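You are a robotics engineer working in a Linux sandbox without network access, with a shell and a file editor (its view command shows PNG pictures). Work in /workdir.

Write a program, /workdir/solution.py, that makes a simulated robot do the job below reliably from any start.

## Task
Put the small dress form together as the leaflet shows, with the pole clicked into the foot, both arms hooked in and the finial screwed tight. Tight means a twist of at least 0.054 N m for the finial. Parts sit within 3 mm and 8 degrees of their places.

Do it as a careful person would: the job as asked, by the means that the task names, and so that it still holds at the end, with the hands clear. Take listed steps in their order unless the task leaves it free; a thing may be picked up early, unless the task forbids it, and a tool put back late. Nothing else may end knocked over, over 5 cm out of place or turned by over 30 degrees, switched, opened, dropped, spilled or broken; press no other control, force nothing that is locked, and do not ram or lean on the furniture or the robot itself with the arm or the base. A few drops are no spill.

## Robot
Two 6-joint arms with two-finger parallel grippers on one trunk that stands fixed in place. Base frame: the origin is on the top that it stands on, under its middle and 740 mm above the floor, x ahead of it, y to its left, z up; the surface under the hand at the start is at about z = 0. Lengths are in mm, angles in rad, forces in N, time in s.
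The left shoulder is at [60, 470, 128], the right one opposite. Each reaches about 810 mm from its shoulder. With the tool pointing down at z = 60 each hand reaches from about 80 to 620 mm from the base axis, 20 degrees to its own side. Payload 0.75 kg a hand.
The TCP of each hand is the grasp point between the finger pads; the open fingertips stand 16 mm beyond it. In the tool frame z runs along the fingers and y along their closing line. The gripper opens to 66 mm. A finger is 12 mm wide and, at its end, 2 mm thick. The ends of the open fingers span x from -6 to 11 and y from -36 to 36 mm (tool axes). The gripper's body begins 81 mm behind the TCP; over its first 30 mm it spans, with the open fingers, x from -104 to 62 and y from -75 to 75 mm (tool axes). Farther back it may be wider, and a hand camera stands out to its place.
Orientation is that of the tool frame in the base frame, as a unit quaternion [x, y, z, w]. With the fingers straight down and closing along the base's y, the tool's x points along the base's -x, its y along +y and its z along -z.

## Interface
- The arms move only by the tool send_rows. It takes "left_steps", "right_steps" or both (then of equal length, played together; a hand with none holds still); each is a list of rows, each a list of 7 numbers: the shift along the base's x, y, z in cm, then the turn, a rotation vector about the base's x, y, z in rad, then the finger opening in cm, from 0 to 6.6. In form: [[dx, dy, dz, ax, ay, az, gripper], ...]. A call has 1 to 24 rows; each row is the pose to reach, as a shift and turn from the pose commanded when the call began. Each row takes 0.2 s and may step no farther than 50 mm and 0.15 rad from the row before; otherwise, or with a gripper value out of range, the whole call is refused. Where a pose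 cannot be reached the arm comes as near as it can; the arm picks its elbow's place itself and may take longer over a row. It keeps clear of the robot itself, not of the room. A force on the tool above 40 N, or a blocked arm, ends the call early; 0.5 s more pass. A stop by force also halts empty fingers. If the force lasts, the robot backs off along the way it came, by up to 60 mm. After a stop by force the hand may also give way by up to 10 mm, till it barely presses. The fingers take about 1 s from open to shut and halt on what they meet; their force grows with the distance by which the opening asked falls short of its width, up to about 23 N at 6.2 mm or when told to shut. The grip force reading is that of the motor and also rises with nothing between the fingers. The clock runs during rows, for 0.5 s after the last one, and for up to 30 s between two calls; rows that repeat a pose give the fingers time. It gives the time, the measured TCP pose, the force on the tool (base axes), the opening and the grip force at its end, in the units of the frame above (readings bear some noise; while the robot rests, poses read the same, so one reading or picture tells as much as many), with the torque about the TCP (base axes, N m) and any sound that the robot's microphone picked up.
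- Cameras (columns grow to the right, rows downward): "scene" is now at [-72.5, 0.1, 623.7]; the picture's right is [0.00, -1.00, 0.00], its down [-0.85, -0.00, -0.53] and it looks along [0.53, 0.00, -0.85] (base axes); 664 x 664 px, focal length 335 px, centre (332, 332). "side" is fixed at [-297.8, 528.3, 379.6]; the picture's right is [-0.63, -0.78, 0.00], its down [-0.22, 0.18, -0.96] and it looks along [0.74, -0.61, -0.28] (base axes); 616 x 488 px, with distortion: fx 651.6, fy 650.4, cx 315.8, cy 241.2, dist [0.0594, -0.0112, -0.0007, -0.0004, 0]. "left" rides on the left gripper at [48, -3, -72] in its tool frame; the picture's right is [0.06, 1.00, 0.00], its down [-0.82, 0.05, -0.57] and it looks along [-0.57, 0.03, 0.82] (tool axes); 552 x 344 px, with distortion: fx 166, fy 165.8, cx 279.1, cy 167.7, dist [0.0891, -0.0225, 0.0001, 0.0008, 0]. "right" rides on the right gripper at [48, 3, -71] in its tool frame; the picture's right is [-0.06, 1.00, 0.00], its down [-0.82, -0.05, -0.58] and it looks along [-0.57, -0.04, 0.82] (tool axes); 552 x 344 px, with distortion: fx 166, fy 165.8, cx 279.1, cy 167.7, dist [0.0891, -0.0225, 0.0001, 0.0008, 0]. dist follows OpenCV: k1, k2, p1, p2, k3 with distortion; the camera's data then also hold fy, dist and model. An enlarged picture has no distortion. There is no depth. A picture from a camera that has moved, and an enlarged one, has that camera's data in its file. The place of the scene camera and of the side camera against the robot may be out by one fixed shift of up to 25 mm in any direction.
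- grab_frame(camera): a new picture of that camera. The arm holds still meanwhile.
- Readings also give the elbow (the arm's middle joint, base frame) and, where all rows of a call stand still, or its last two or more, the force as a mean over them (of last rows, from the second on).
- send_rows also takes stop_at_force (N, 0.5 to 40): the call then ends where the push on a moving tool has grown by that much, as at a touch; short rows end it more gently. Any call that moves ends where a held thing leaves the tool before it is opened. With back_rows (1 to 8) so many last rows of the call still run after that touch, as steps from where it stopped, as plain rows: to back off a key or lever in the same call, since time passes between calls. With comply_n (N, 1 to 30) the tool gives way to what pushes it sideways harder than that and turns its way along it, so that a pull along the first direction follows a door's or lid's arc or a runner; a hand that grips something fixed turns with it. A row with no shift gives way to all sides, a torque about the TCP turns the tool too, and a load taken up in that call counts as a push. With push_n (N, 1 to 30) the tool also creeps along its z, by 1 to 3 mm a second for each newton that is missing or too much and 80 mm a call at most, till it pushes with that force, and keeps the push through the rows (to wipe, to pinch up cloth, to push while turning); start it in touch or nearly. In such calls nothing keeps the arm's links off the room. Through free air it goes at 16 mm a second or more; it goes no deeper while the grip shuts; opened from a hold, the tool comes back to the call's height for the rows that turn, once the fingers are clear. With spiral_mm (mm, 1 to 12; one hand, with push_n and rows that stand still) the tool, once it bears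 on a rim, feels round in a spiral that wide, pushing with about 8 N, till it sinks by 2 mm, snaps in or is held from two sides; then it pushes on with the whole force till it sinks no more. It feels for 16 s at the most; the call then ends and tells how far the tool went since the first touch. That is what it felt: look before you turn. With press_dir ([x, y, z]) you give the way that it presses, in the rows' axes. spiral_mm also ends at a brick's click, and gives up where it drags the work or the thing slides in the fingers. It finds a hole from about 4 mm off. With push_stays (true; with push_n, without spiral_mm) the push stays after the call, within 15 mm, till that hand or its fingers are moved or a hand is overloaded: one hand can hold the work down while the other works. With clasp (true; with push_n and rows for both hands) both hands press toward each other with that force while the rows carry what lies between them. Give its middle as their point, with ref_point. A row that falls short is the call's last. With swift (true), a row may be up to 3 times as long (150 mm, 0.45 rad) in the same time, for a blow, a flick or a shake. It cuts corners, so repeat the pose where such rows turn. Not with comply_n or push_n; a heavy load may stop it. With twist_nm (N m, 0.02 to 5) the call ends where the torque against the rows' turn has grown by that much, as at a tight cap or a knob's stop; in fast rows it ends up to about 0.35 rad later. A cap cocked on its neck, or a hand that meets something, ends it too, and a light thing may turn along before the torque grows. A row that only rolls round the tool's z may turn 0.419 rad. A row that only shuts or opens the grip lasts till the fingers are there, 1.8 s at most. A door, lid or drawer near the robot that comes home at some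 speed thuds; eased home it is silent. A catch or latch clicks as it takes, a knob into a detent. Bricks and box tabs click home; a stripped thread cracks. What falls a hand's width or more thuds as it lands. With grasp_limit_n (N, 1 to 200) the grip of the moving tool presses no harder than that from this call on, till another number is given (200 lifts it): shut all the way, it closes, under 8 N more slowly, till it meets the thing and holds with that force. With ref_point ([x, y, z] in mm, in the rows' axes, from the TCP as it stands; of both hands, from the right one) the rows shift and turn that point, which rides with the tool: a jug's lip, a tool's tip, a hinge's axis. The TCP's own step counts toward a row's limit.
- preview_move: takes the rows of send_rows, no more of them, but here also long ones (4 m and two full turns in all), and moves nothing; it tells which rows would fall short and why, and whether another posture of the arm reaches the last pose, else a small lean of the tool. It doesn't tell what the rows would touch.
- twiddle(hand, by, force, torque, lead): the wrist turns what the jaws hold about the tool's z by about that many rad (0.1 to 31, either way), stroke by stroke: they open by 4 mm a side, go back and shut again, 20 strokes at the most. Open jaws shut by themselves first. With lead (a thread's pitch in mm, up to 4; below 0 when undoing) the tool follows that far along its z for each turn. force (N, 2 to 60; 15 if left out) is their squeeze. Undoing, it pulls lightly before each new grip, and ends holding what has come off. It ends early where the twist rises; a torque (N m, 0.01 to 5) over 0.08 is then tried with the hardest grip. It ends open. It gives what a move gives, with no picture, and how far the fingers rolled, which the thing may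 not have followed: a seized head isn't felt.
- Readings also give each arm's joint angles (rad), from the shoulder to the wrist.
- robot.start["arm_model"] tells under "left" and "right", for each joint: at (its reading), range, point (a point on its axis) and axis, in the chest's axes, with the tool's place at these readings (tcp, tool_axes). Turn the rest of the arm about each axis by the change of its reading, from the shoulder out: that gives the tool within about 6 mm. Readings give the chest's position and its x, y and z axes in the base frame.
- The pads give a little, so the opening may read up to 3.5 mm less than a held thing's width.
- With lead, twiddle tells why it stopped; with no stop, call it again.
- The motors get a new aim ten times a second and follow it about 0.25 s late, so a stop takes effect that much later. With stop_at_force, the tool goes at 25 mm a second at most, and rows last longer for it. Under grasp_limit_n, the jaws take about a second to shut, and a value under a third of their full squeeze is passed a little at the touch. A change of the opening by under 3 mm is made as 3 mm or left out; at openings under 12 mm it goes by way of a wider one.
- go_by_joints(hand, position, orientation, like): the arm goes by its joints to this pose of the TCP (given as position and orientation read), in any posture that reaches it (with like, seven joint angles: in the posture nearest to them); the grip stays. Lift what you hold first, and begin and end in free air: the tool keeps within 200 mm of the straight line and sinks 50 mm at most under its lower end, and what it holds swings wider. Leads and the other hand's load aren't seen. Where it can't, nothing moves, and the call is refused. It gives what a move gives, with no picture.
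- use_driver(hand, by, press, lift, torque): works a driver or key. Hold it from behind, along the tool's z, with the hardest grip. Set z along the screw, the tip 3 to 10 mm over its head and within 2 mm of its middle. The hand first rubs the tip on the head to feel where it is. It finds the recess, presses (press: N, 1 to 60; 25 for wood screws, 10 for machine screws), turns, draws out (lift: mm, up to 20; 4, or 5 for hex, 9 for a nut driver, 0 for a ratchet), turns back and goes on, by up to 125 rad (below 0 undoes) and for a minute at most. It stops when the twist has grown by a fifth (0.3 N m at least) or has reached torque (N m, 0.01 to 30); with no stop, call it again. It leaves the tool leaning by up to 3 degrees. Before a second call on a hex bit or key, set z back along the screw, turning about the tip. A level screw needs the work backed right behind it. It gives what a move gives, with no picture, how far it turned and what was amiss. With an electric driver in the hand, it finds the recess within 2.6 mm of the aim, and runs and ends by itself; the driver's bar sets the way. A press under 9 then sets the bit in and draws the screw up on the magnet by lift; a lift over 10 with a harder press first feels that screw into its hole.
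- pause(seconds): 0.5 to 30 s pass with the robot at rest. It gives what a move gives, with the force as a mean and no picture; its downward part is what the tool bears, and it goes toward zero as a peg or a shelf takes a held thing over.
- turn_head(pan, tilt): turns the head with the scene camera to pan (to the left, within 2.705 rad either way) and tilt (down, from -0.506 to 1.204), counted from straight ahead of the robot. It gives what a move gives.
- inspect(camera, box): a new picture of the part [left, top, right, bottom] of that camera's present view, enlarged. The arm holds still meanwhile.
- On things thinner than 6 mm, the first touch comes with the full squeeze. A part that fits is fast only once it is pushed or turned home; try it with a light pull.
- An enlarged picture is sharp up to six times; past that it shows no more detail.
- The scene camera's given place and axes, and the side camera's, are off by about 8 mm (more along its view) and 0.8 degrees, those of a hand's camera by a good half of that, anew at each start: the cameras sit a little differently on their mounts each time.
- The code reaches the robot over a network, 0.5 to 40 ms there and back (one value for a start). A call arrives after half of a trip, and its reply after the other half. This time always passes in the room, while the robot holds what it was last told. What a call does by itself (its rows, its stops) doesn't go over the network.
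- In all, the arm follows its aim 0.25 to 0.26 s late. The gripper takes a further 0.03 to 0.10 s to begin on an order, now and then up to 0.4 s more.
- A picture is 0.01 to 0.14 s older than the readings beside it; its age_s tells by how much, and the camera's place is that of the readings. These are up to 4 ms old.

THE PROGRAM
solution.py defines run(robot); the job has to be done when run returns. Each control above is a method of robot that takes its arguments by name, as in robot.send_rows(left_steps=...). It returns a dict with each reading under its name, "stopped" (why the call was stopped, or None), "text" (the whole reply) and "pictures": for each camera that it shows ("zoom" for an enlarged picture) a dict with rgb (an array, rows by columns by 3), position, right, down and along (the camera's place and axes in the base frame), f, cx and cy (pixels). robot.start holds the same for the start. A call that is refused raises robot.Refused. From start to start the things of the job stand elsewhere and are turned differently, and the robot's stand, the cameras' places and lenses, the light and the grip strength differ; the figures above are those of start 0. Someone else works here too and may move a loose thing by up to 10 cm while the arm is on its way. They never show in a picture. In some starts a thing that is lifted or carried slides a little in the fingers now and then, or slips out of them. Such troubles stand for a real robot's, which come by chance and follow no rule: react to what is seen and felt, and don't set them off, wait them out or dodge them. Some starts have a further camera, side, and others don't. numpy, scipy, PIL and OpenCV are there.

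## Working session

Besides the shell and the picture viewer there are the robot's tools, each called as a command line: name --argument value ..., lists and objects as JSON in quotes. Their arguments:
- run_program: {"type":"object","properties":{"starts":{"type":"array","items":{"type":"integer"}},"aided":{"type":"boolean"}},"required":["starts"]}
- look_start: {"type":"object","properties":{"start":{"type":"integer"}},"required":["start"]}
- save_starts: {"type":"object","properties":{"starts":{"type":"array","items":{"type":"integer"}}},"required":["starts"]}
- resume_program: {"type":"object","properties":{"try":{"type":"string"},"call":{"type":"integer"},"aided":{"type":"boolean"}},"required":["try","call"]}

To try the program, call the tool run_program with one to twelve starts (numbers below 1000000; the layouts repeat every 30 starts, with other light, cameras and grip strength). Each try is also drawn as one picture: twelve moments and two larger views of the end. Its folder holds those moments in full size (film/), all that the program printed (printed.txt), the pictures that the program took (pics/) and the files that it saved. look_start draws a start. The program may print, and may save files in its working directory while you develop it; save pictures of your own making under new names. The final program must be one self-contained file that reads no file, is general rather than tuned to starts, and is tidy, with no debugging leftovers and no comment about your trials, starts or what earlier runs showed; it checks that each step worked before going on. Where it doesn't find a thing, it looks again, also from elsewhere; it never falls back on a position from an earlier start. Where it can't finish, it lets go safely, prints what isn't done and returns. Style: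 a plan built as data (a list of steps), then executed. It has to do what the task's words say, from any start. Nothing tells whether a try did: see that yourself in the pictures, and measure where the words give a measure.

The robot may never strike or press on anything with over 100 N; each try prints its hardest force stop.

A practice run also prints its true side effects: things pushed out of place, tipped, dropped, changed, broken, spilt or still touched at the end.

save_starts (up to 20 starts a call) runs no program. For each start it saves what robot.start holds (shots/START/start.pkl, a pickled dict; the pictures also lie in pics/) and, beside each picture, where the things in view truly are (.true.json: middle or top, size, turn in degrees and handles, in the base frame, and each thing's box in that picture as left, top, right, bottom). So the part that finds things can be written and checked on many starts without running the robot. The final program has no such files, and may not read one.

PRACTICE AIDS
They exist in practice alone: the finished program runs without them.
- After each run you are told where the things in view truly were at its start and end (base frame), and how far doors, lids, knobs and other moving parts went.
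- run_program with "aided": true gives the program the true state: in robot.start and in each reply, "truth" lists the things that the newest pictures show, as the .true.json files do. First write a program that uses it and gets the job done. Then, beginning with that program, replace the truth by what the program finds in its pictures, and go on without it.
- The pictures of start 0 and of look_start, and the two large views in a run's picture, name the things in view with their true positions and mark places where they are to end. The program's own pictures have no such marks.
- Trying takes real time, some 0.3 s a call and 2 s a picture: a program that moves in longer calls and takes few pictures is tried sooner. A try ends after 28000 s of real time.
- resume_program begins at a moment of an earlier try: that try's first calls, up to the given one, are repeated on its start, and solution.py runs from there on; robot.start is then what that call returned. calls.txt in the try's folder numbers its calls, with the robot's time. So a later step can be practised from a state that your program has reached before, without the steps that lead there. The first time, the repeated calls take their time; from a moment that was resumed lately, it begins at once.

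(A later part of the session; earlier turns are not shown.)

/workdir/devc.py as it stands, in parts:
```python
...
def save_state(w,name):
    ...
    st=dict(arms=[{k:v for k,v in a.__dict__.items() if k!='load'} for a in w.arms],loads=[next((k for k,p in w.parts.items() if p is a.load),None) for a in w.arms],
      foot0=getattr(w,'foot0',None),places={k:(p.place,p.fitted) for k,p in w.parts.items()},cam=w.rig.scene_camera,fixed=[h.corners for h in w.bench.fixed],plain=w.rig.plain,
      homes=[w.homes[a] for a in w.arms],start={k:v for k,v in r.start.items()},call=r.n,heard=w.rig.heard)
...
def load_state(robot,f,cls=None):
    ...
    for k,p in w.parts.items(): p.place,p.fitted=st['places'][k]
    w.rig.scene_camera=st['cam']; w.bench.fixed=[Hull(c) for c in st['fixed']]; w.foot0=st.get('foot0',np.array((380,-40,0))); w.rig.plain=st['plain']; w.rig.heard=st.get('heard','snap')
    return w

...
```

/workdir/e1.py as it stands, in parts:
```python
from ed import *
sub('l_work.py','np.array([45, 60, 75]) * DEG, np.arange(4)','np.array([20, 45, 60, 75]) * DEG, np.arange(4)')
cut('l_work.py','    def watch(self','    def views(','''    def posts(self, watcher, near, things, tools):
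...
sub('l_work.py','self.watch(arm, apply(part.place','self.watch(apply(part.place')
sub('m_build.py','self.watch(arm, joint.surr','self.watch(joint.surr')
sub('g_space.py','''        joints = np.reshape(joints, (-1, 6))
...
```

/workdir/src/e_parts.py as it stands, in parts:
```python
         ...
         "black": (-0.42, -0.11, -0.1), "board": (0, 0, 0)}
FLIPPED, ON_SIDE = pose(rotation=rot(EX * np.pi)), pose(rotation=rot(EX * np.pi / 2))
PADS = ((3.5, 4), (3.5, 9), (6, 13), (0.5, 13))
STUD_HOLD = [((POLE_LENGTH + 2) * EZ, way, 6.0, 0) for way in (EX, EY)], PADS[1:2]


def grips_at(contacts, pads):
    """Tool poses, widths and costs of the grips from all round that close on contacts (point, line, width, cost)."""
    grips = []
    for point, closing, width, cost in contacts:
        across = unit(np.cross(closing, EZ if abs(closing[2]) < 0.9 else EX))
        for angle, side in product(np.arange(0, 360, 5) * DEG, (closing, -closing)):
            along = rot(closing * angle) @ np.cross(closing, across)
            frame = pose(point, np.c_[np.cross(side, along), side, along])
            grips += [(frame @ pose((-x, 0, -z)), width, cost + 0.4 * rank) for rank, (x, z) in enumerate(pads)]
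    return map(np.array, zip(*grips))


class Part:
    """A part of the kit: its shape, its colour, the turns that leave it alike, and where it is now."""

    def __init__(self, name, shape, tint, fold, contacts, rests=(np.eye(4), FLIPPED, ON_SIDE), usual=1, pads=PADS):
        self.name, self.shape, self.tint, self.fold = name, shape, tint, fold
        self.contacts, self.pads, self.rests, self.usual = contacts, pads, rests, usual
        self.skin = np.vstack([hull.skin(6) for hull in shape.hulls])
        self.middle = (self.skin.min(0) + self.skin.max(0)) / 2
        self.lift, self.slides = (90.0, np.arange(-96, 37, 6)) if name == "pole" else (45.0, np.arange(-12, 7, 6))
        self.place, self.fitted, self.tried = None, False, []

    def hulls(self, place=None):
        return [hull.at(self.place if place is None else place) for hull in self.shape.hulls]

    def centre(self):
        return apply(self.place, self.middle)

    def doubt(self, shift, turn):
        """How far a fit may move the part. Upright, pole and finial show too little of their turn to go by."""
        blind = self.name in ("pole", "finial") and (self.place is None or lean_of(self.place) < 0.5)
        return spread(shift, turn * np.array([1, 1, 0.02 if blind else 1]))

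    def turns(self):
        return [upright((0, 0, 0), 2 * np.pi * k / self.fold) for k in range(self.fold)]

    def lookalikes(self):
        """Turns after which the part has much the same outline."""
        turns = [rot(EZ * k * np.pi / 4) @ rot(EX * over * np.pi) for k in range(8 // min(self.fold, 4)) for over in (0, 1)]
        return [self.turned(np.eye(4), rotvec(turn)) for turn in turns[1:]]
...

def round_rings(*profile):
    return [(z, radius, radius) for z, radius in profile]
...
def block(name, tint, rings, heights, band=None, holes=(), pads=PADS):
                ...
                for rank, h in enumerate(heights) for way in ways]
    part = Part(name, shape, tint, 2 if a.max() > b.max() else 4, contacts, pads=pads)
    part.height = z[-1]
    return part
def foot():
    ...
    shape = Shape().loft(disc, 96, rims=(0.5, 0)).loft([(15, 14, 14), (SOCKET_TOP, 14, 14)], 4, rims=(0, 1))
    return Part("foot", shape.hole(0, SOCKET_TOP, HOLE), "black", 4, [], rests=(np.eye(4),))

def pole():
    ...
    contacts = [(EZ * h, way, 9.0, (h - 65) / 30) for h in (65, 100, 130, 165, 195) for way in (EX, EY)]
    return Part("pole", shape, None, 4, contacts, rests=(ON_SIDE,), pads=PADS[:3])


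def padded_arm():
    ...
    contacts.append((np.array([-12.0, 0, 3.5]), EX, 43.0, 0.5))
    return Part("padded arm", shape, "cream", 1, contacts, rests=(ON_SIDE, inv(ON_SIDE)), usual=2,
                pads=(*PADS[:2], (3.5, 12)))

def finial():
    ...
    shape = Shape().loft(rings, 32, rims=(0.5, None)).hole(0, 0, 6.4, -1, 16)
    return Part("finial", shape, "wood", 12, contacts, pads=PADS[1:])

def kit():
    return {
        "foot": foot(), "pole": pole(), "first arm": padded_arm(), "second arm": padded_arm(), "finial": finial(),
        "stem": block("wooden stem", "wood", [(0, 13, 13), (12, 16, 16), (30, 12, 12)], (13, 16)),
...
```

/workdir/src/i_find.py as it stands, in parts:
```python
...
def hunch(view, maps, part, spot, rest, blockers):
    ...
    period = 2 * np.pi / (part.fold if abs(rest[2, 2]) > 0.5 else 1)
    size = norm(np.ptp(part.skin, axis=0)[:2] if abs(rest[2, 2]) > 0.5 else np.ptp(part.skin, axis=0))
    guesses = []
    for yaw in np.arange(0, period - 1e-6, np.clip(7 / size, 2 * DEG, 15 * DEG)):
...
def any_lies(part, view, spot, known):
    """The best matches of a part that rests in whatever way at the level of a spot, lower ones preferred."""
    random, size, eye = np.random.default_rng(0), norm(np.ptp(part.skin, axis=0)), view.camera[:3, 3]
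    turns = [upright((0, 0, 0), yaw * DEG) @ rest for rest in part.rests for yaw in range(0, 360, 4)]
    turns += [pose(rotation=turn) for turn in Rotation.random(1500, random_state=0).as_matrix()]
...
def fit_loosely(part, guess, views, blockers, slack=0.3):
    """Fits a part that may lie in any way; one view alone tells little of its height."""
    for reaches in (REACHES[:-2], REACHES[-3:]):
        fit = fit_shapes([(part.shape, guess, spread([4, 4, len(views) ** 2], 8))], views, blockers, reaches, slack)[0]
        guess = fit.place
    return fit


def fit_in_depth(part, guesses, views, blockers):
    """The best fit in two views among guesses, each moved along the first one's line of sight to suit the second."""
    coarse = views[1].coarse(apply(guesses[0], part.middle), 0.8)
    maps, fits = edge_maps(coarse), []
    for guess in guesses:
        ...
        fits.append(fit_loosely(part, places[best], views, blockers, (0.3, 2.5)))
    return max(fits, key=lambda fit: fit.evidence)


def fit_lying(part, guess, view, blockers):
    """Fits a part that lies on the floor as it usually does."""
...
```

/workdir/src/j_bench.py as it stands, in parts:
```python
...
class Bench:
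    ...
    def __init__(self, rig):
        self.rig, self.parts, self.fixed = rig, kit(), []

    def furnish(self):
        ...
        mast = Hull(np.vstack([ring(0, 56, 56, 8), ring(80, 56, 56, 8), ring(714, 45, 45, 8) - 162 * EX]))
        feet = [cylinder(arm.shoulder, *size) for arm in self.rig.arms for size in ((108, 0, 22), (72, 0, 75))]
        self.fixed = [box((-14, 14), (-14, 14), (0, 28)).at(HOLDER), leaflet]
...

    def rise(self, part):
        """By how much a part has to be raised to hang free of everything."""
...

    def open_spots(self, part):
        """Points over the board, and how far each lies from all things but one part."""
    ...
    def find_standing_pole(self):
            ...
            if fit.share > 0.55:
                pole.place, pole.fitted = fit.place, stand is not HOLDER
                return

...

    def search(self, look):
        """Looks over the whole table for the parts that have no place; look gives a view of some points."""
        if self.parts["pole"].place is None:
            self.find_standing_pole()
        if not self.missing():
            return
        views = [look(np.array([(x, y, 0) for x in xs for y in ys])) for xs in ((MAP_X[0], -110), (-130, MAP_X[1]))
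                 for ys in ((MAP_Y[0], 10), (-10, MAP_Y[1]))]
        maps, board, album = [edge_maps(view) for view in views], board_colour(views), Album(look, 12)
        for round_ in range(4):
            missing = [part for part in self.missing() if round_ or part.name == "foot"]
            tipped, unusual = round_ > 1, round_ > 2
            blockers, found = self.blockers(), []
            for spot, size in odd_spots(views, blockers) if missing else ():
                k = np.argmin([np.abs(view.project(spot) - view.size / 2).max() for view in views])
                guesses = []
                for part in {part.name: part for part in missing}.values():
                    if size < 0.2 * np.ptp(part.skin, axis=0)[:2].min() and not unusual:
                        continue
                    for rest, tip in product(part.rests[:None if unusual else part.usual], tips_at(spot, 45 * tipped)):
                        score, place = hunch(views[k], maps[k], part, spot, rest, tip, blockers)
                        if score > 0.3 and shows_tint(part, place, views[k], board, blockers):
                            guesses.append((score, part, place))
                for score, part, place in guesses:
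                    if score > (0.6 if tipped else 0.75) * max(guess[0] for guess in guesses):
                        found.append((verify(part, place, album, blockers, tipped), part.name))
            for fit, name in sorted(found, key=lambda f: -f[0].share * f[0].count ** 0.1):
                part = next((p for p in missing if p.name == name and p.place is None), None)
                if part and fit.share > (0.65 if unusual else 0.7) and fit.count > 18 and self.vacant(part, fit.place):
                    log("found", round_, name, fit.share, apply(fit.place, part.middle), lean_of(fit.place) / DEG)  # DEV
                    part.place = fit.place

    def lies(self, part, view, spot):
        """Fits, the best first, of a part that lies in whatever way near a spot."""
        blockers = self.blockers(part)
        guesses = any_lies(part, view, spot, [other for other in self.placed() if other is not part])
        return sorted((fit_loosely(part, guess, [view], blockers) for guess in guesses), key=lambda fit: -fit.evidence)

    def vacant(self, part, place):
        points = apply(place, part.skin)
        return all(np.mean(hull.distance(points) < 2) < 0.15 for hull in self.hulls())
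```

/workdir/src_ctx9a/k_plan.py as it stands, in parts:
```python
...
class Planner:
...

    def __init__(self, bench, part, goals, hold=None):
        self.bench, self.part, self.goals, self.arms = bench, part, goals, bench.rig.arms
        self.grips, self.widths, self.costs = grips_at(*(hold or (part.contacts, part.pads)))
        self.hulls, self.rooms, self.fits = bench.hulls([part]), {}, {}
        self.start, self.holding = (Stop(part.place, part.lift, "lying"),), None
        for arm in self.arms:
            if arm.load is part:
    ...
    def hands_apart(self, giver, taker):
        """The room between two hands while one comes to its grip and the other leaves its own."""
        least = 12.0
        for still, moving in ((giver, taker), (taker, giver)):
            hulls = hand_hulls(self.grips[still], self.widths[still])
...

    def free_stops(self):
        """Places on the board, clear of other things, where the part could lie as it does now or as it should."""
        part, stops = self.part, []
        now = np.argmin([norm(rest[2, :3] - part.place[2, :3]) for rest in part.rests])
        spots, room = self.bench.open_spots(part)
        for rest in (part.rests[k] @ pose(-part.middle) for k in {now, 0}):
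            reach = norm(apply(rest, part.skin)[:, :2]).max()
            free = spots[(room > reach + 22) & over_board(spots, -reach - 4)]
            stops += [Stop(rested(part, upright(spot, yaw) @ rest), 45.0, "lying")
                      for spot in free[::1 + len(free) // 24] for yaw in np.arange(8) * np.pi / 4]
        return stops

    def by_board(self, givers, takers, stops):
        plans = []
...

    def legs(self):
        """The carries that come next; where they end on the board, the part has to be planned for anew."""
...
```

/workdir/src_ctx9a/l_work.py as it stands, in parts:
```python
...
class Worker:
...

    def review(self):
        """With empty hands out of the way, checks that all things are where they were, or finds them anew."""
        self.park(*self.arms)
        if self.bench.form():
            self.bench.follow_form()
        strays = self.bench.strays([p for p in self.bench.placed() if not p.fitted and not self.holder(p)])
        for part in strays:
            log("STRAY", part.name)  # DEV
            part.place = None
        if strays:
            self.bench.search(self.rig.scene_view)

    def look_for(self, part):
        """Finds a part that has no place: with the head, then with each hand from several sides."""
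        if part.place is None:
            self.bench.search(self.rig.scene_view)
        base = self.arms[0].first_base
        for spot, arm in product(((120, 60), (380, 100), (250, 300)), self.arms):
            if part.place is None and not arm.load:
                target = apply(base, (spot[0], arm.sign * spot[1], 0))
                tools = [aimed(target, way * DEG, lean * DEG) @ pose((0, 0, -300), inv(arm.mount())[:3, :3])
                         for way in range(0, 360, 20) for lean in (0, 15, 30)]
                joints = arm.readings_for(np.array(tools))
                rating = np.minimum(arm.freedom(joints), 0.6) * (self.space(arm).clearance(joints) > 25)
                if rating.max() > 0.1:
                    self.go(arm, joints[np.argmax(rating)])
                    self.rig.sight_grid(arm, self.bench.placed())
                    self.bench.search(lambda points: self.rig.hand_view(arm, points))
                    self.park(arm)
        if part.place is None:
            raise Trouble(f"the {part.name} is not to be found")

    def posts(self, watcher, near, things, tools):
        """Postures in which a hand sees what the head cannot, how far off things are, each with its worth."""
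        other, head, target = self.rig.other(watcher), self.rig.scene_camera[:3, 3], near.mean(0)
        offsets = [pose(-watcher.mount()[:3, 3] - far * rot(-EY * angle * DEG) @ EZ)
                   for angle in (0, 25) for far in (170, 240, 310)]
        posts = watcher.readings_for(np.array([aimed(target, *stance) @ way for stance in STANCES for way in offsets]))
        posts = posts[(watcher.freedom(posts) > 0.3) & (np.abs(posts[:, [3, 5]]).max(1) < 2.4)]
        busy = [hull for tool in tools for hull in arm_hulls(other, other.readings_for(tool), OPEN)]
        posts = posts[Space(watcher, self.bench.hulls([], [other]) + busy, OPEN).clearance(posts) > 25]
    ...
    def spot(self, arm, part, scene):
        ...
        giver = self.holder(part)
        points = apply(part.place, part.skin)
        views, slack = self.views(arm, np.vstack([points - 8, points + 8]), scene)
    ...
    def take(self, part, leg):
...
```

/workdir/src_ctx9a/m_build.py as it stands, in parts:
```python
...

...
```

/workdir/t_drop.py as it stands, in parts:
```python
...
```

View /workdir/m1.png

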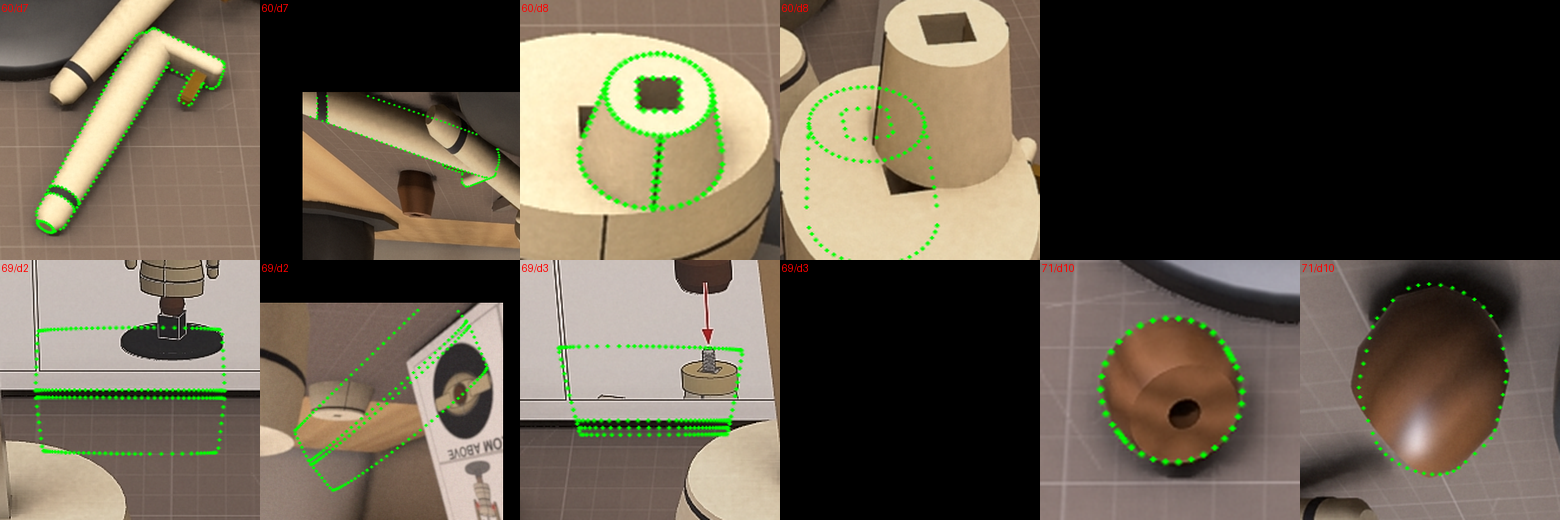

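```bash
cd /workdir; python3 - <<'E'
from ed import *
# ---- parts
cut('e_parts.py','def grips_at','def round_rings','''def grips_at(contacts, pads):
    """Tool poses, widths and costs of the grips from all round that close on contacts (point, line, width, cost)."""
    grips = []
    for point, closing, width, cost in contacts:
        across = unit(np.cross(closing, EZ if abs(closing[2]) < 0.9 else EX))
        for angle, side in product(np.arange(0, 360, 5) * DEG, (closing, -closing)):
            along = rot(closing * angle) @ np.cross(closing, across)
            frame = pose(point, np.c_[np.cross(side, along), side, along])
            grips += [(frame @ pose((-x, 0, -z)), width, cost + 0.4 * rank) for rank, (x, z) in enumerate(pads)]
    return grips


class Part:
    """A part of the kit: its shape, its colour, the turns that leave it alike, its grips, and where it is now.

    Rests are the ways in which it usually lies; spare grips serve where it has fallen some other way.
    """

    def __init__(self, name, shape, tint, fold, grips, spare=(), rests=(np.eye(4),)):
        self.name, self.shape, self.tint, self.fold = name, shape, tint, fold
        self.grips, self.spare, self.rests = grips, list(spare), rests
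        self.skin = np.vstack([hull.skin(6) for hull in shape.hulls])
        self.middle, self.size = (self.skin.min(0) + self.skin.max(0)) / 2, np.ptp(self.skin, axis=0)
        self.lift, self.slides = (90.0, np.arange(-96, 37, 6)) if name == "pole" else (45.0, np.arange(-12, 7, 6))
        self.place, self.fitted, self.sure, self.tried, self.mirages = None, False, name != "neck block", [], []

    def lose(self):
        self.place, self.fitted, self.sure = None, False, False

    def hulls(self, place=None):
        return [hull.at(self.place if place is None else place) for hull in self.shape.hulls]

    def centre(self):
        return apply(self.place, self.middle)

    def surroundings(self, margin):
        points = apply(self.place, self.skin)
        return np.vstack([points - margin, points + margin])

    def doubt(self, shift, turn):
        """How far a fit may move the part. Upright, pole and finial show too little of their turn to go by."""
        blind = self.name in ("pole", "finial") and (self.place is None or lean_of(self.place) < 0.5)
        return spread(shift, turn * np.array([1, 1, 0.02 if blind else 1]))

    def turns(self):
        return [upright((0, 0, 0), 2 * np.pi * k / self.fold) for k in range(self.fold)]

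    def turned(self, place, turn):
        """A pose turned about the middle of the part."""
        return nudge(place @ pose(self.middle), np.r_[0, 0, 0, turn]) @ pose(-self.middle)

    def lookalikes(self, place):
        """Poses in which the part has much the same outline; a ball-like one has it in all."""
        yaws = np.arange(0, 360 / min(self.fold, 4), 45) * DEG
        turns = [rotvec(rot(EZ * yaw) @ rot(EX * over)) for yaw in yaws for over in (0, np.pi)]
        if self.size.max() < 1.15 * self.size.min():
            turns += list(Rotation.random(90, random_state=0).as_rotvec())
        return [place @ self.turned(np.eye(4), turn) for turn in turns]

    def apart(self, first, second):
        """The angle between two poses, less the turns that leave the part alike."""
        between = inv(first) @ second
        return np.hypot(lean_of(between), wrap(yaw_of(between), 2 * np.pi / self.fold))


''')
sub('e_parts.py','''FLIPPED, ON_SIDE = pose(rotation=rot(EX * np.pi)), pose(rotation=rot(EX * np.pi / 2))
''','''FLIPPED, ON_SIDE = pose(rotation=rot(EX * np.pi)), pose(rotation=rot(EX * np.pi / 2))
''')
sub('e_parts.py','''STUD_HOLD = [((POLE_LENGTH + 2) * EZ, way, 6.0, 0) for way in (EX, EY)], PADS[1:2]
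''','''FINGERTIPS = ((3.5, 14.5), (6.5, 14.5), (0, 14.5))
''')
sub('e_parts.py','''    part = Part(name, shape, tint, 2 if a.max() > b.max() else 4, contacts, pads=pads)
''','''    faces = [(np.array([x, y, z[-1] / 2]), EZ, z[-1], 2) for x in (-22, 22) for y in (-8, 8) if a.max() > 30]
    part = Part(name, shape, tint, 2 if a.max() > b.max() else 4, grips_at(contacts, pads), grips_at(faces, PADS[:2]))
''')
sub('e_parts.py','''"black", 4, [], rests=(np.eye(4),))''','''"black", 4, [])''')
sub('e_parts.py','''    return Part("pole", shape, None, 4, contacts, rests=(ON_SIDE,), pads=PADS[:3])
''','''    middle = [(EZ * POLE_LENGTH / 2, way, 9.0, 2) for way in (EX, EY)]
    return Part("pole", shape, None, 4, grips_at(contacts, PADS[:3]), grips_at(middle, FINGERTIPS), (ON_SIDE,))


def stud_grips():
    return grips_at([((POLE_LENGTH + 2) * EZ, way, 6.0, 0) for way in (EX, EY)], PADS[1:2])
''')
sub('e_parts.py','''    return Part("padded arm", shape, "cream", 1, contacts, rests=(ON_SIDE, inv(ON_SIDE)), usual=2,
                pads=(*PADS[:2], (3.5, 12)))''','''    grips = grips_at(contacts, (*PADS[:2], (3.5, 12)))
    return Part("padded arm", shape, "cream", 1, grips, rests=(ON_SIDE, inv(ON_SIDE)))''')
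sub('e_parts.py','''"wood", 12, contacts, pads=PADS[1:])''','''"wood", 12, grips_at(contacts, PADS[1:]))''')
# ---- find
sub('i_find.py','''    size = norm(np.ptp(part.skin, axis=0)[:2] if abs(rest[2, 2]) > 0.5 else np.ptp(part.skin, axis=0))
''','''    size = norm(part.size[:2] if abs(rest[2, 2]) > 0.5 else part.size)
''')
sub('i_find.py','''np.random.default_rng(0), norm(np.ptp(part.skin, axis=0)), view.camera[:3, 3]
    turns = [upright((0, 0, 0), yaw * DEG) @ rest for rest in part.rests for yaw in range(0, 360, 4)]''',
'''np.random.default_rng(0), norm(part.size), view.camera[:3, 3]
    rests = (np.eye(4), FLIPPED, ON_SIDE, inv(ON_SIDE))
    turns = [upright((0, 0, 0), yaw * DEG) @ rest for rest in rests for yaw in range(0, 360, 4)]''')
sub('i_find.py','''    return max(fits, key=lambda fit: fit.evidence)


def fit_lying''','''    return max(fits, key=lambda fit: fit.evidence + 3 * (fit is fits[0]))


def fit_lying''')
sub('i_find.py','''    for reaches in (REACHES[:-2], REACHES[-3:]):
        fit = fit_shapes([(part.shape, rested(part, guess, way), sigma)], [view], blockers, reaches)[0]
        guess = fit.place
    return fit
''','''    for reaches in (REACHES[:-2], REACHES[-3:]):
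        fit = fit_shapes([(part.shape, rested(part, guess, way), sigma)], [view], blockers, reaches)[0]
        guess = fit.place
    return fit


def trust(part, fit, view):
    """The share of its edges that a fit found, less where most of the part is hidden."""
    return min(fit.share, fit.count / (1 + 0.45 * len(seen_pieces(part.shape, fit.place, view, ())[0])))
''')
# ---- bench
sub('j_bench.py','self.rig, self.parts, self.fixed = rig, kit(), []','self.rig, self.parts, self.fixed, self.memory = rig, kit(), [], None')
cut('j_bench.py','    def rise(self','    def open_spots','''    def hangs_free(self, part, height):
        """Whether a part, raised by a height, is clear of everything."""
        place = shifted(part.place, height * EZ)
        points = apply(place, part.skin)
        others = np.vstack([apply(other.place, other.skin) for other in self.placed() if other is not part])
        pairs = [(hull, points) for hull in self.hulls([part])] + [(hull, others) for hull in part.hulls(place)]
        return (points[:, 2] - floor_under(points)).min() > 4 and all(h.distance(p).min() > 4 for h, p in pairs)

    def rise(self, part):
        """By how much a part has to be raised to hang free."""
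        return next((height for height in range(0, 400, 5) if self.hangs_free(part, height)), 0)

    def headroom(self, part):
        """How far to lift a part from where it lies: less than usual under an overhang, more on the pole."""
        height = self.rise(part)
        goal = max(part.lift, height + 12)
        while height < goal and self.hangs_free(part, height + 5):
            height += 5
        return min(height, goal) if height > 15 else goal

''')
sub('j_bench.py','''                pole.place, pole.fitted = fit.place, stand is not HOLDER
''','''                pole.place, pole.fitted, pole.sure = fit.place, stand is not HOLDER, True
''')
cut('j_bench.py','    def search(self',None,'''    def search(self, look):
        """Looks over the whole table for the parts that have no place; look gives a view of some points."""
        if self.parts["pole"].place is None:
            self.find_standing_pole()
        if not self.missing():
            return
        views = [look(np.array([(x, y, 0) for x in xs for y in ys])) for xs in ((MAP_X[0], -110), (-130, MAP_X[1]))
                 for ys in ((MAP_Y[0], 10), (-10, MAP_Y[1]))]
        album = Album(look, 12)
        self.find_usual([part for part in self.missing() if part.name == "foot"], views, album)
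        self.find_usual(self.missing(), views, album)
        for part in self.missing():
            self.find_fallen(part, self.changes() + [spot for spot, _ in odd_spots(views, self.blockers())], album)

    def changes(self):
        """Spots where the table looks otherwise than when all things were last seen in their places."""
        if self.memory is None:
            return []
        arms = [hull for arm in self.rig.arms for hull in arm_hulls(arm, arm.joints, OPEN)]
        return changed_spots(self.memory, self.rig.scene_view(), self.hulls(), arms)

    def find_usual(self, parts, views, album):
        """Finds those of some parts that lie on the floor as they usually do."""
        maps, board, blockers, found = [edge_maps(view) for view in views], board_colour(views), self.blockers(), []
        for spot, size in odd_spots(views, blockers) if parts else ():
            k = np.argmin([np.abs(view.project(spot) - view.size / 2).max() for view in views])
            kinds = {part.name: part for part in parts if size > 0.2 * part.size[:2].min()}.values()
            guesses = [(*hunch(views[k], maps[k], part, spot, rest, blockers), part)
                       for part in kinds for rest in part.rests]
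            guesses = [(score, place, part) for score, place, part in guesses
                       if score > 0.3 and shows_tint(part, place, views[k], board, blockers)]
            for score, place, part in guesses:
                if score > 0.75 * max(guess[0] for guess in guesses):
                    view = album.showing(apply(place, part.skin))
                    fit = fit_lying(part, place, view, blockers)
                    found.append((trust(part, fit, view), fit, part.name))
        for share, fit, name in sorted(found, key=lambda f: -f[0] * f[1].count ** 0.1):
            part = next((part for part in parts if part.name == name and part.place is None), None)
            if part and share > 0.7 and fit.count > 18 and self.vacant(part, fit.place):
                log("found", name, share, apply(fit.place, part.middle), lean_of(fit.place) / DEG)  # DEV
                part.place = fit.place

    def lies(self, part, view, spot):
        """Fits, the best first, of a part that lies in whatever way near a spot."""
        blockers = self.blockers(part)
        guesses = any_lies(part, view, spot, [other for other in self.placed() if other is not part])
        return sorted((fit_loosely(part, guess, [view], blockers) for guess in guesses), key=lambda fit: -fit.evidence)

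    def find_fallen(self, part, spots, album):
        """Takes the best match of a part near any of some spots for its place, till a second look tells more."""
        best, reach = 0.55, 0.6 * norm(part.size) + 25
        for spot in spots if part.grips else ():
            if best < 0.85:
                view = album.showing(spot + box((-reach, reach), (-reach, reach), (0, 30)).corners)
                fit = self.lies(part, view, spot)[0]
                if trust(part, fit, view) > best and fit.count > 18 and self.vacant(part, fit.place):
                    best, found = trust(part, fit, view), fit.place
        if best > 0.55:
            log("fallen", part.name, best, apply(found, part.middle), lean_of(found) / DEG, len(spots))  # DEV
            part.place, part.sure = found, False

    def vacant(self, part, place):
        """Whether a pose is clear of other things and of the places where the part was wrongly seen."""
        points, hulls = apply(place, part.skin), self.hulls([part])
        return (all(np.mean(hull.distance(points) < 0) < 0.15 for hull in hulls)
                and all(norm(apply(place, part.middle) - mirage) > 15 for mirage in part.mirages))
''')
# ---- planner
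sub('k_plan.py','''    def __init__(self, bench, part, goals, hold=None):
        self.bench, self.part, self.goals, self.arms = bench, part, goals, bench.rig.arms
        self.grips, self.widths, self.costs = grips_at(*(hold or (part.contacts, part.pads)))
        self.hulls, self.rooms, self.fits = bench.hulls([part]), {}, {}
        self.start, self.holding = (Stop(part.place, part.lift, "lying"),), None
''','''    def __init__(self, bench, part, goals, grips=None):
        self.bench, self.part, self.goals, self.arms = bench, part, goals, bench.rig.arms
        self.grips, self.widths, self.costs = map(np.array, zip(*(grips or part.grips + part.spare)))
        self.hulls, self.rooms, self.fits = bench.hulls([part]), {}, {}
        self.start, self.holding = (Stop(part.place, bench.headroom(part), "lying"),), None
''')
sub('k_plan.py','''        least = 12.0
        for still''','''        least = 12.0 * (self.grips[giver, :3, 2] @ self.grips[taker, :3, 2] < 0.3)
        for still''')
cut('k_plan.py','    def free_stops','    def by_board','''    def free_stops(self):
        """Places on the board, clear of other things, where the part could lie in the nearest of its usual ways."""
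        part = self.part
        rest = min(part.rests, key=lambda rest: norm(rest[2, :3] - part.place[2, :3])) @ pose(-part.middle)
        spots, room = self.bench.open_spots(part)
        reach = norm(apply(rest, part.skin)[:, :2]).max()
        free = spots[(room > reach + 22) & over_board(spots, -reach - 4)]
        return [Stop(rested(part, upright(spot, yaw) @ rest), 45.0, "lying")
                for spot in free[::1 + len(free) // 24] for yaw in np.arange(8) * np.pi / 4]

''')
cut('k_plan.py','    def legs(self)',None,'''    def go_betweens(self, takers):
        """Spare grips from which the other hand can take the part over with one of the grips of takers."""
        spare = len(self.part.grips) + np.random.default_rng(0).permutation(len(self.part.spare))[:120]
        return [(self.costs[k], arm, k, [Stop(None, 0, "hand")]) for arm in self.arms for k in spare if self.suits(k)
                and any(self.hands_apart(k, j) > 6 for _, _, j, _ in [t for t in takers if t[1] is not arm][:60:6])]

    def roundabout(self, givers, takers, stops):
        """Plans that only set the part down the usual way up in the middle, or turn it over on the way there."""
        middle = apply(self.arms[0].first_base, (250, 0, 0))
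        stops = sorted(stops, key=lambda stop: norm(apply(stop.place, self.part.middle) - middle))[:40]
        plans = [(o[0], [self.leg(o)]) for o in self.ranked([(*self.start, stop) for stop in stops], givers)]
        if plans or not givers:
            return plans
        setters = self.ranked([(stop,) for stop in stops[::3]], wanted=120)
        return self.by_hand(givers, setters) or self.by_hand(givers, self.go_betweens(takers + setters))

    def legs(self):
        """The carries that come next; unless they end at the goal, the part has to be planned for anew."""
        direct = self.ranked([(*self.start, goal) for goal in self.goals], self.holding)
        plans = [(option[0] - 3, [self.leg(option)]) for option in direct[:1]]
        if not plans or plans[0][0] > 4:
            givers = self.holding or self.ranked([self.start], wanted=120)
            takers = self.ranked([(goal,) for goal in self.goals], wanted=120)
            stops = self.free_stops()
            plans += self.by_board(givers, takers, stops) + self.by_hand(givers, takers)
            plans = plans or self.roundabout(givers, takers, stops)
        self.cost = min([p[0] for p in plans] + [99])  # DEV
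        return min(plans, key=lambda plan: plan[0])[1] if plans else []
''')
# ---- work
sub('l_work.py','''            part.place = None
        if strays:
            self.bench.search(self.rig.scene_view)
''','''            part.lose()
        if self.bench.missing():
            self.bench.search(self.rig.scene_view)
        if all(part.sure for part in self.parts.values() if part.name != "neck block") and not self.bench.missing():
            self.bench.memory = self.rig.scene_view()
''')
sub('l_work.py','''        self.lift(arm, 0 if giver else part.lift)''','''        self.lift(arm, 0 if giver else self.bench.headroom(part))''')
sub('m_build.py','Planner(self.bench, pole, [], STUD_HOLD)','Planner(self.bench, pole, [], stud_grips())')
E
grep -n "place = None\|place, .*= None\|\.usual\|\.contacts\|\.pads\|np.ptp(part" src/*.py
```

```text
src/e_parts.py:38:        self.place, self.fitted, self.sure, self.tried, self.mirages = None, False, name != "neck block", [], []
src/e_parts.py:41:        self.place, self.fitted, self.sure = None, False, False
src/l_work.py:314:            arm.load.place = None
src/l_work.py:340:        part.place = None
src/m_build.py:161:                self.parts[key].place = None
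src/m_build.py:187:            pole.place, pole.fitted = None, False
```

```bash
cd /workdir; python3 - <<'E'
from ed import *
cut('l_work.py','    def review(self)','    def posts(','''    def review(self):
        """With empty hands out of the way, checks that all things are where they were, or finds them anew."""
        self.park(*self.arms)
        if self.bench.form():
            self.bench.follow_form()
        for part in self.bench.strays([p for p in self.bench.placed() if not p.fitted and not self.holder(p)]):
            log("STRAY", part.name)  # DEV
            part.lose()
        if self.bench.missing():
            self.bench.search(self.rig.scene_view)
        elif all(map(self.parked, self.arms)):
            self.bench.memory = self.rig.scene_view()

    def survey(self, arm, spot):
        """Searches the table with a hand's camera from over a spot on the arm's side."""
        target = apply(arm.first_base, (spot[0], arm.sign * spot[1], 0))
        tools = [aimed(target, way * DEG, lean * DEG) @ pose((0, 0, -300), inv(arm.mount())[:3, :3])
                 for way in range(0, 360, 20) for lean in (0, 15, 30)]
        joints = arm.readings_for(np.array(tools))
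        rating = np.minimum(arm.freedom(joints), 0.6) * (self.space(arm).clearance(joints) > 25)
        if rating.max() > 0.1 and not arm.load:
            self.go(arm, joints[np.argmax(rating)])
            self.rig.sight_grid(arm, self.bench.placed())
            self.bench.search(lambda points: self.rig.hand_view(arm, points))
            self.park(arm)

    def examine(self, part):
        """Makes sure, with a hand as a second eye, whether and how a part lies where it was seen."""
        near, bench = part.surroundings(25), self.bench
        watcher = self.watch(near, [part])
        looks = [(self.rig.scene_view(near), 0.3)] + ([(self.rig.hand_view(watcher, near), 2.5)] if watcher else [])
        blockers = bench.blockers(part)
        showing = [len(seen_pieces(part.shape, part.place, looks[0][0], hulls)[0]) for hulls in (blockers, ())]
        views, slack = zip(*looks[::1 if showing[0] > showing[1] / 2 else -1])
        spot = np.r_[part.centre()[:2], part.surroundings(0)[:, 2].min()]
        guesses = part.lookalikes(part.place) + [fit.place for fit in bench.lies(part, views[0], spot)[:10]]
        fit = fit_in_depth(part, guesses, views, blockers, slack)
        log("examine", part.name, fit.share, gap(fit.place, part.place) / spread(1, 1), apply(fit.place, part.middle), lean_of(fit.place) / DEG)  # DEV
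        show(views, [(part, fit)], blockers)  # DEV
        if fit.share > 0.55 and bench.vacant(part, fit.place):
            down = rested(part, fit.place, unit(views[0].camera[:3, 3] - spot))
            part.place, part.sure = part.righted(down if norm(gap(down, fit.place)) < 4 else fit.place), True
        else:
            part.mirages.append(part.centre())
            part.lose()
        self.park(*self.arms)

    def look_for(self, part):
        """Finds a part that has no sure place: with the head, then with each hand from several sides."""
        part.mirages = []
        for arm, spot in [(None, None)] * 3 + list(product(self.arms, ((120, 60), (380, 100), (250, 300)))):
            if part.place is None and arm:
                self.survey(arm, spot)
            elif part.place is None and part.mirages:
                self.bench.search(self.rig.scene_view)
            if part.place is not None and not part.sure:
                self.examine(part)
        if part.place is None:
            raise Trouble(f"the {part.name} is not to be found")

''')
sub('l_work.py','''            arm.load.place = None
''','''            arm.load.lose()
''')
sub('l_work.py','''        part.place = None
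''','''        part.lose()
''')
sub('l_work.py','''        points = apply(part.place, part.skin)
        views, slack = self.views(arm, np.vstack([points - 8, points + 8]), scene)''','''        views, slack = self.views(arm, part.surroundings(8), scene)''')
sub('l_work.py','''        whole = np.vstack([apply(part.place, part.skin) + margin for margin in (-8, 8)])
''','''        whole = part.surroundings(8)
''')
sub('l_work.py','''self.watch(apply(part.place, part.skin), [part]''','''self.watch(part.surroundings(0), [part]''')
sub('l_work.py','''                elif leg.slipped():
''','''                elif leg.slipped() or leg.stop.kind == "hand":
''')
sub('l_work.py','''        for _ in range(5):
            legs = Planner''','''        for _ in range(6):
            legs = Planner''')
sub('l_work.py','''(l.stop.place @ l.grip)[:3, 2].round(2).tolist())''','''l.grip[:3, 2:].T.round(1).tolist())''')
sub('m_build.py','''                self.parts[key].place = None
''','''                self.parts[key].lose()
''')
sub('m_build.py','''            pole.place, pole.fitted = None, False
''','''            pole.lose()
''')
sub('m_build.py','''            part.fitted = True
        return part.fitted''','''            part.fitted = part.sure = True
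        return part.fitted''')
sub('m_build.py','''        if part.place is None and not any(self.sits(part, place) for place in joint.places()[:2]):''',
'''        if not part.sure and not any(self.sits(part, place) for place in joint.places()[:2]):''')
sub('e_parts.py','''name != "neck block", [], []
''','''False, [], []
''')
sub('j_bench.py','''                part.place = fit.place

    def lies''','''                part.place, part.sure = fit.place, self.memory is None and name != "neck block"

    def lies''')
sub('e_parts.py','''    def apart(self''','''    def righted(self, place):
        """A pose, turned over if that makes no difference and brings the top up."""
        return place @ self.turned(np.eye(4), EX * np.pi) if self.name == "neck plate" and place[2, 2] < 0 else place

    def apart(self''')
cut('i_find.py','def fit_in_depth','def fit_lying','''def fit_in_depth(part, guesses, views, blockers, slack):
    """The best fit among guesses, each first moved along the first view's line of sight to suit the last view."""
    coarse = views[-1].coarse(apply(guesses[0], part.middle), 0.8)
    maps, fits = edge_maps(coarse), []
    for guess in guesses:
        way = unit(views[0].camera[:3, 3] - apply(guess, part.middle))
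        places = [shifted(guess, step * way) for step in sorted(range(-40, 41, 4), key=abs)]
        scores = [slide_over(coarse, maps, part.shape, place, blockers, 2.5)[0] for place in places]
        best = np.argmax(scores - 0.008 * np.arange(len(scores)))
        fits.append(fit_loosely(part, places[best], views, blockers, slack))
    return max(fits, key=lambda fit: fit.evidence + 3 * (fit is fits[0]))


''')
s=open('devc.py').read()
s=s.replace("places={k:(p.place,p.fitted) for k,p in w.parts.items()},","places={k:(p.place,p.fitted) for k,p in w.parts.items()},sure={k:p.sure for k,p in w.parts.items()},memory=w.bench.memory and pack(w.bench.memory),")
s=s.replace("    w.rig.scene_camera=st['cam'];","    for k,p in w.parts.items(): p.sure=st.get('sure',{}).get(k,p.place is not None and k!='neck')\n    w.bench.memory=View(*st['memory']) if st.get('memory') else None\n    w.rig.scene_camera=st['cam'];")
open('devc.py','w').write(s)
s=open('t_drop.py').read()
s=s.replace("[g.place for g in FF[:10]]+[f1.place@a for a in part.lookalikes()],vs,bl)","part.lookalikes(f1.place)+[g.place for g in FF[:10]],vs,bl,(.3,2.5))")
open('t_drop.py','w').write(s)
E
cat > t_dplan.py <<'E'
# offline: plans for the dropped parts (poses from t_drop), playing the legs through
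exec(open('/workdir/t_drop.py').read().split("if __name__")[0])
P={}
for f in ('odd1','odd2'): P.update(pickle.load(open('drops_%s.pkl'%f,'rb')))
order=['pole','stem','hip','waist','chest','shoulder','first arm','second arm','neck','plate','finial']
for n,r,t in records(sys.argv[1:]):
    if n not in P or n in('60/d7','60/d8','69/d2','69/d3','65/d1','65/d8','60/d2'): continue
    w=setup(n,r); key=r['key']; part=w.parts[key]; home(w); foot=w.parts['foot']
    for k in order[:order.index(key)]:   # as if the earlier ones were on
        p=w.parts[k]; p.place=w.joint(k).places()[0]; p.fitted=True
    part.place=part.righted(P[n]); j=w.joint(key); t0=time.time(); out=[]
    if 'arm' in key and key=='second arm':
        w.parts['first arm'].fitted=False; j=w.joint(key); w.parts['first arm'].place=None
    for rnd in range(6):
        pl=Planner(w.bench,part,[Stop(p,j.mouth+12,'goal') for p in j.places()]); legs=pl.legs()
        out.append('%.0f:'%pl.cost+'>'.join(l.arm.side[0]+'-'+l.stop.kind+str(int(l.width)) for l in legs))
        if not legs or legs[-1].stop.kind=='goal': break
        for a in w.arms: a.load=None
        part.place=[l.stop.place for l in legs if l.stop.place is not None][-1]; l=legs[-1]
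        if l.stop.kind=='hand': l.arm.load=part; l.arm.held=inv(l.grip); l.arm.opening=l.width-1.5
    print(n,key,t['tilt'],(t['centre']-w.foot0).tolist(),' | '.join(out),'%.0fs'%(time.time()-t0),'' if legs and legs[-1].stop.kind=='goal' else 'NONE',flush=True)
E
export OMP_NUM_THREADS=1 OPENBLAS_NUM_THREADS=1; python3 t_drop.py 71/d10 61/d10 67/d10 61/d1; (timeout 500 python3 t_dplan.py odd1 > o1.txt 2>&1) & timeout 500 python3 t_dplan.py odd2 >o2.txt 2>&1; wait; cat o1.txt o2.txt
```

```text
61/d1  stem       tilt 103 spots 4 off  5 z   0 | 0.94 n104 d  0.3 tilt 103 | 0.93 n204 d  0.5 tilt 102 2 9s 
61/d10 finial     tilt  90 spots 11 off 19 z   0 | 0.93 n 51 d  0.8 tilt  90 | 0.87 n122 d  1.3 tilt  90 10 15s 
67/d10 finial     tilt  69 spots 13 off  5 z   0 | 0.84 n 40 d  3.9 tilt  23 | 0.71 n 68 d  1.1 tilt  70 4 9s 
71/d10 finial     tilt 123 spots 4 off  6 z   0 | 0.92 n 49 d  3.5 tilt  91 | 0.91 n125 d  0.4 tilt 123 2 7s 
62/d4 chest 75 [127.0, -144.0, 35.0] 4:r-air34>l-goal56 2s 
71/d10 finial 123 [-84.0, 29.0, 22.0] -1:l-goal27 0s 
```

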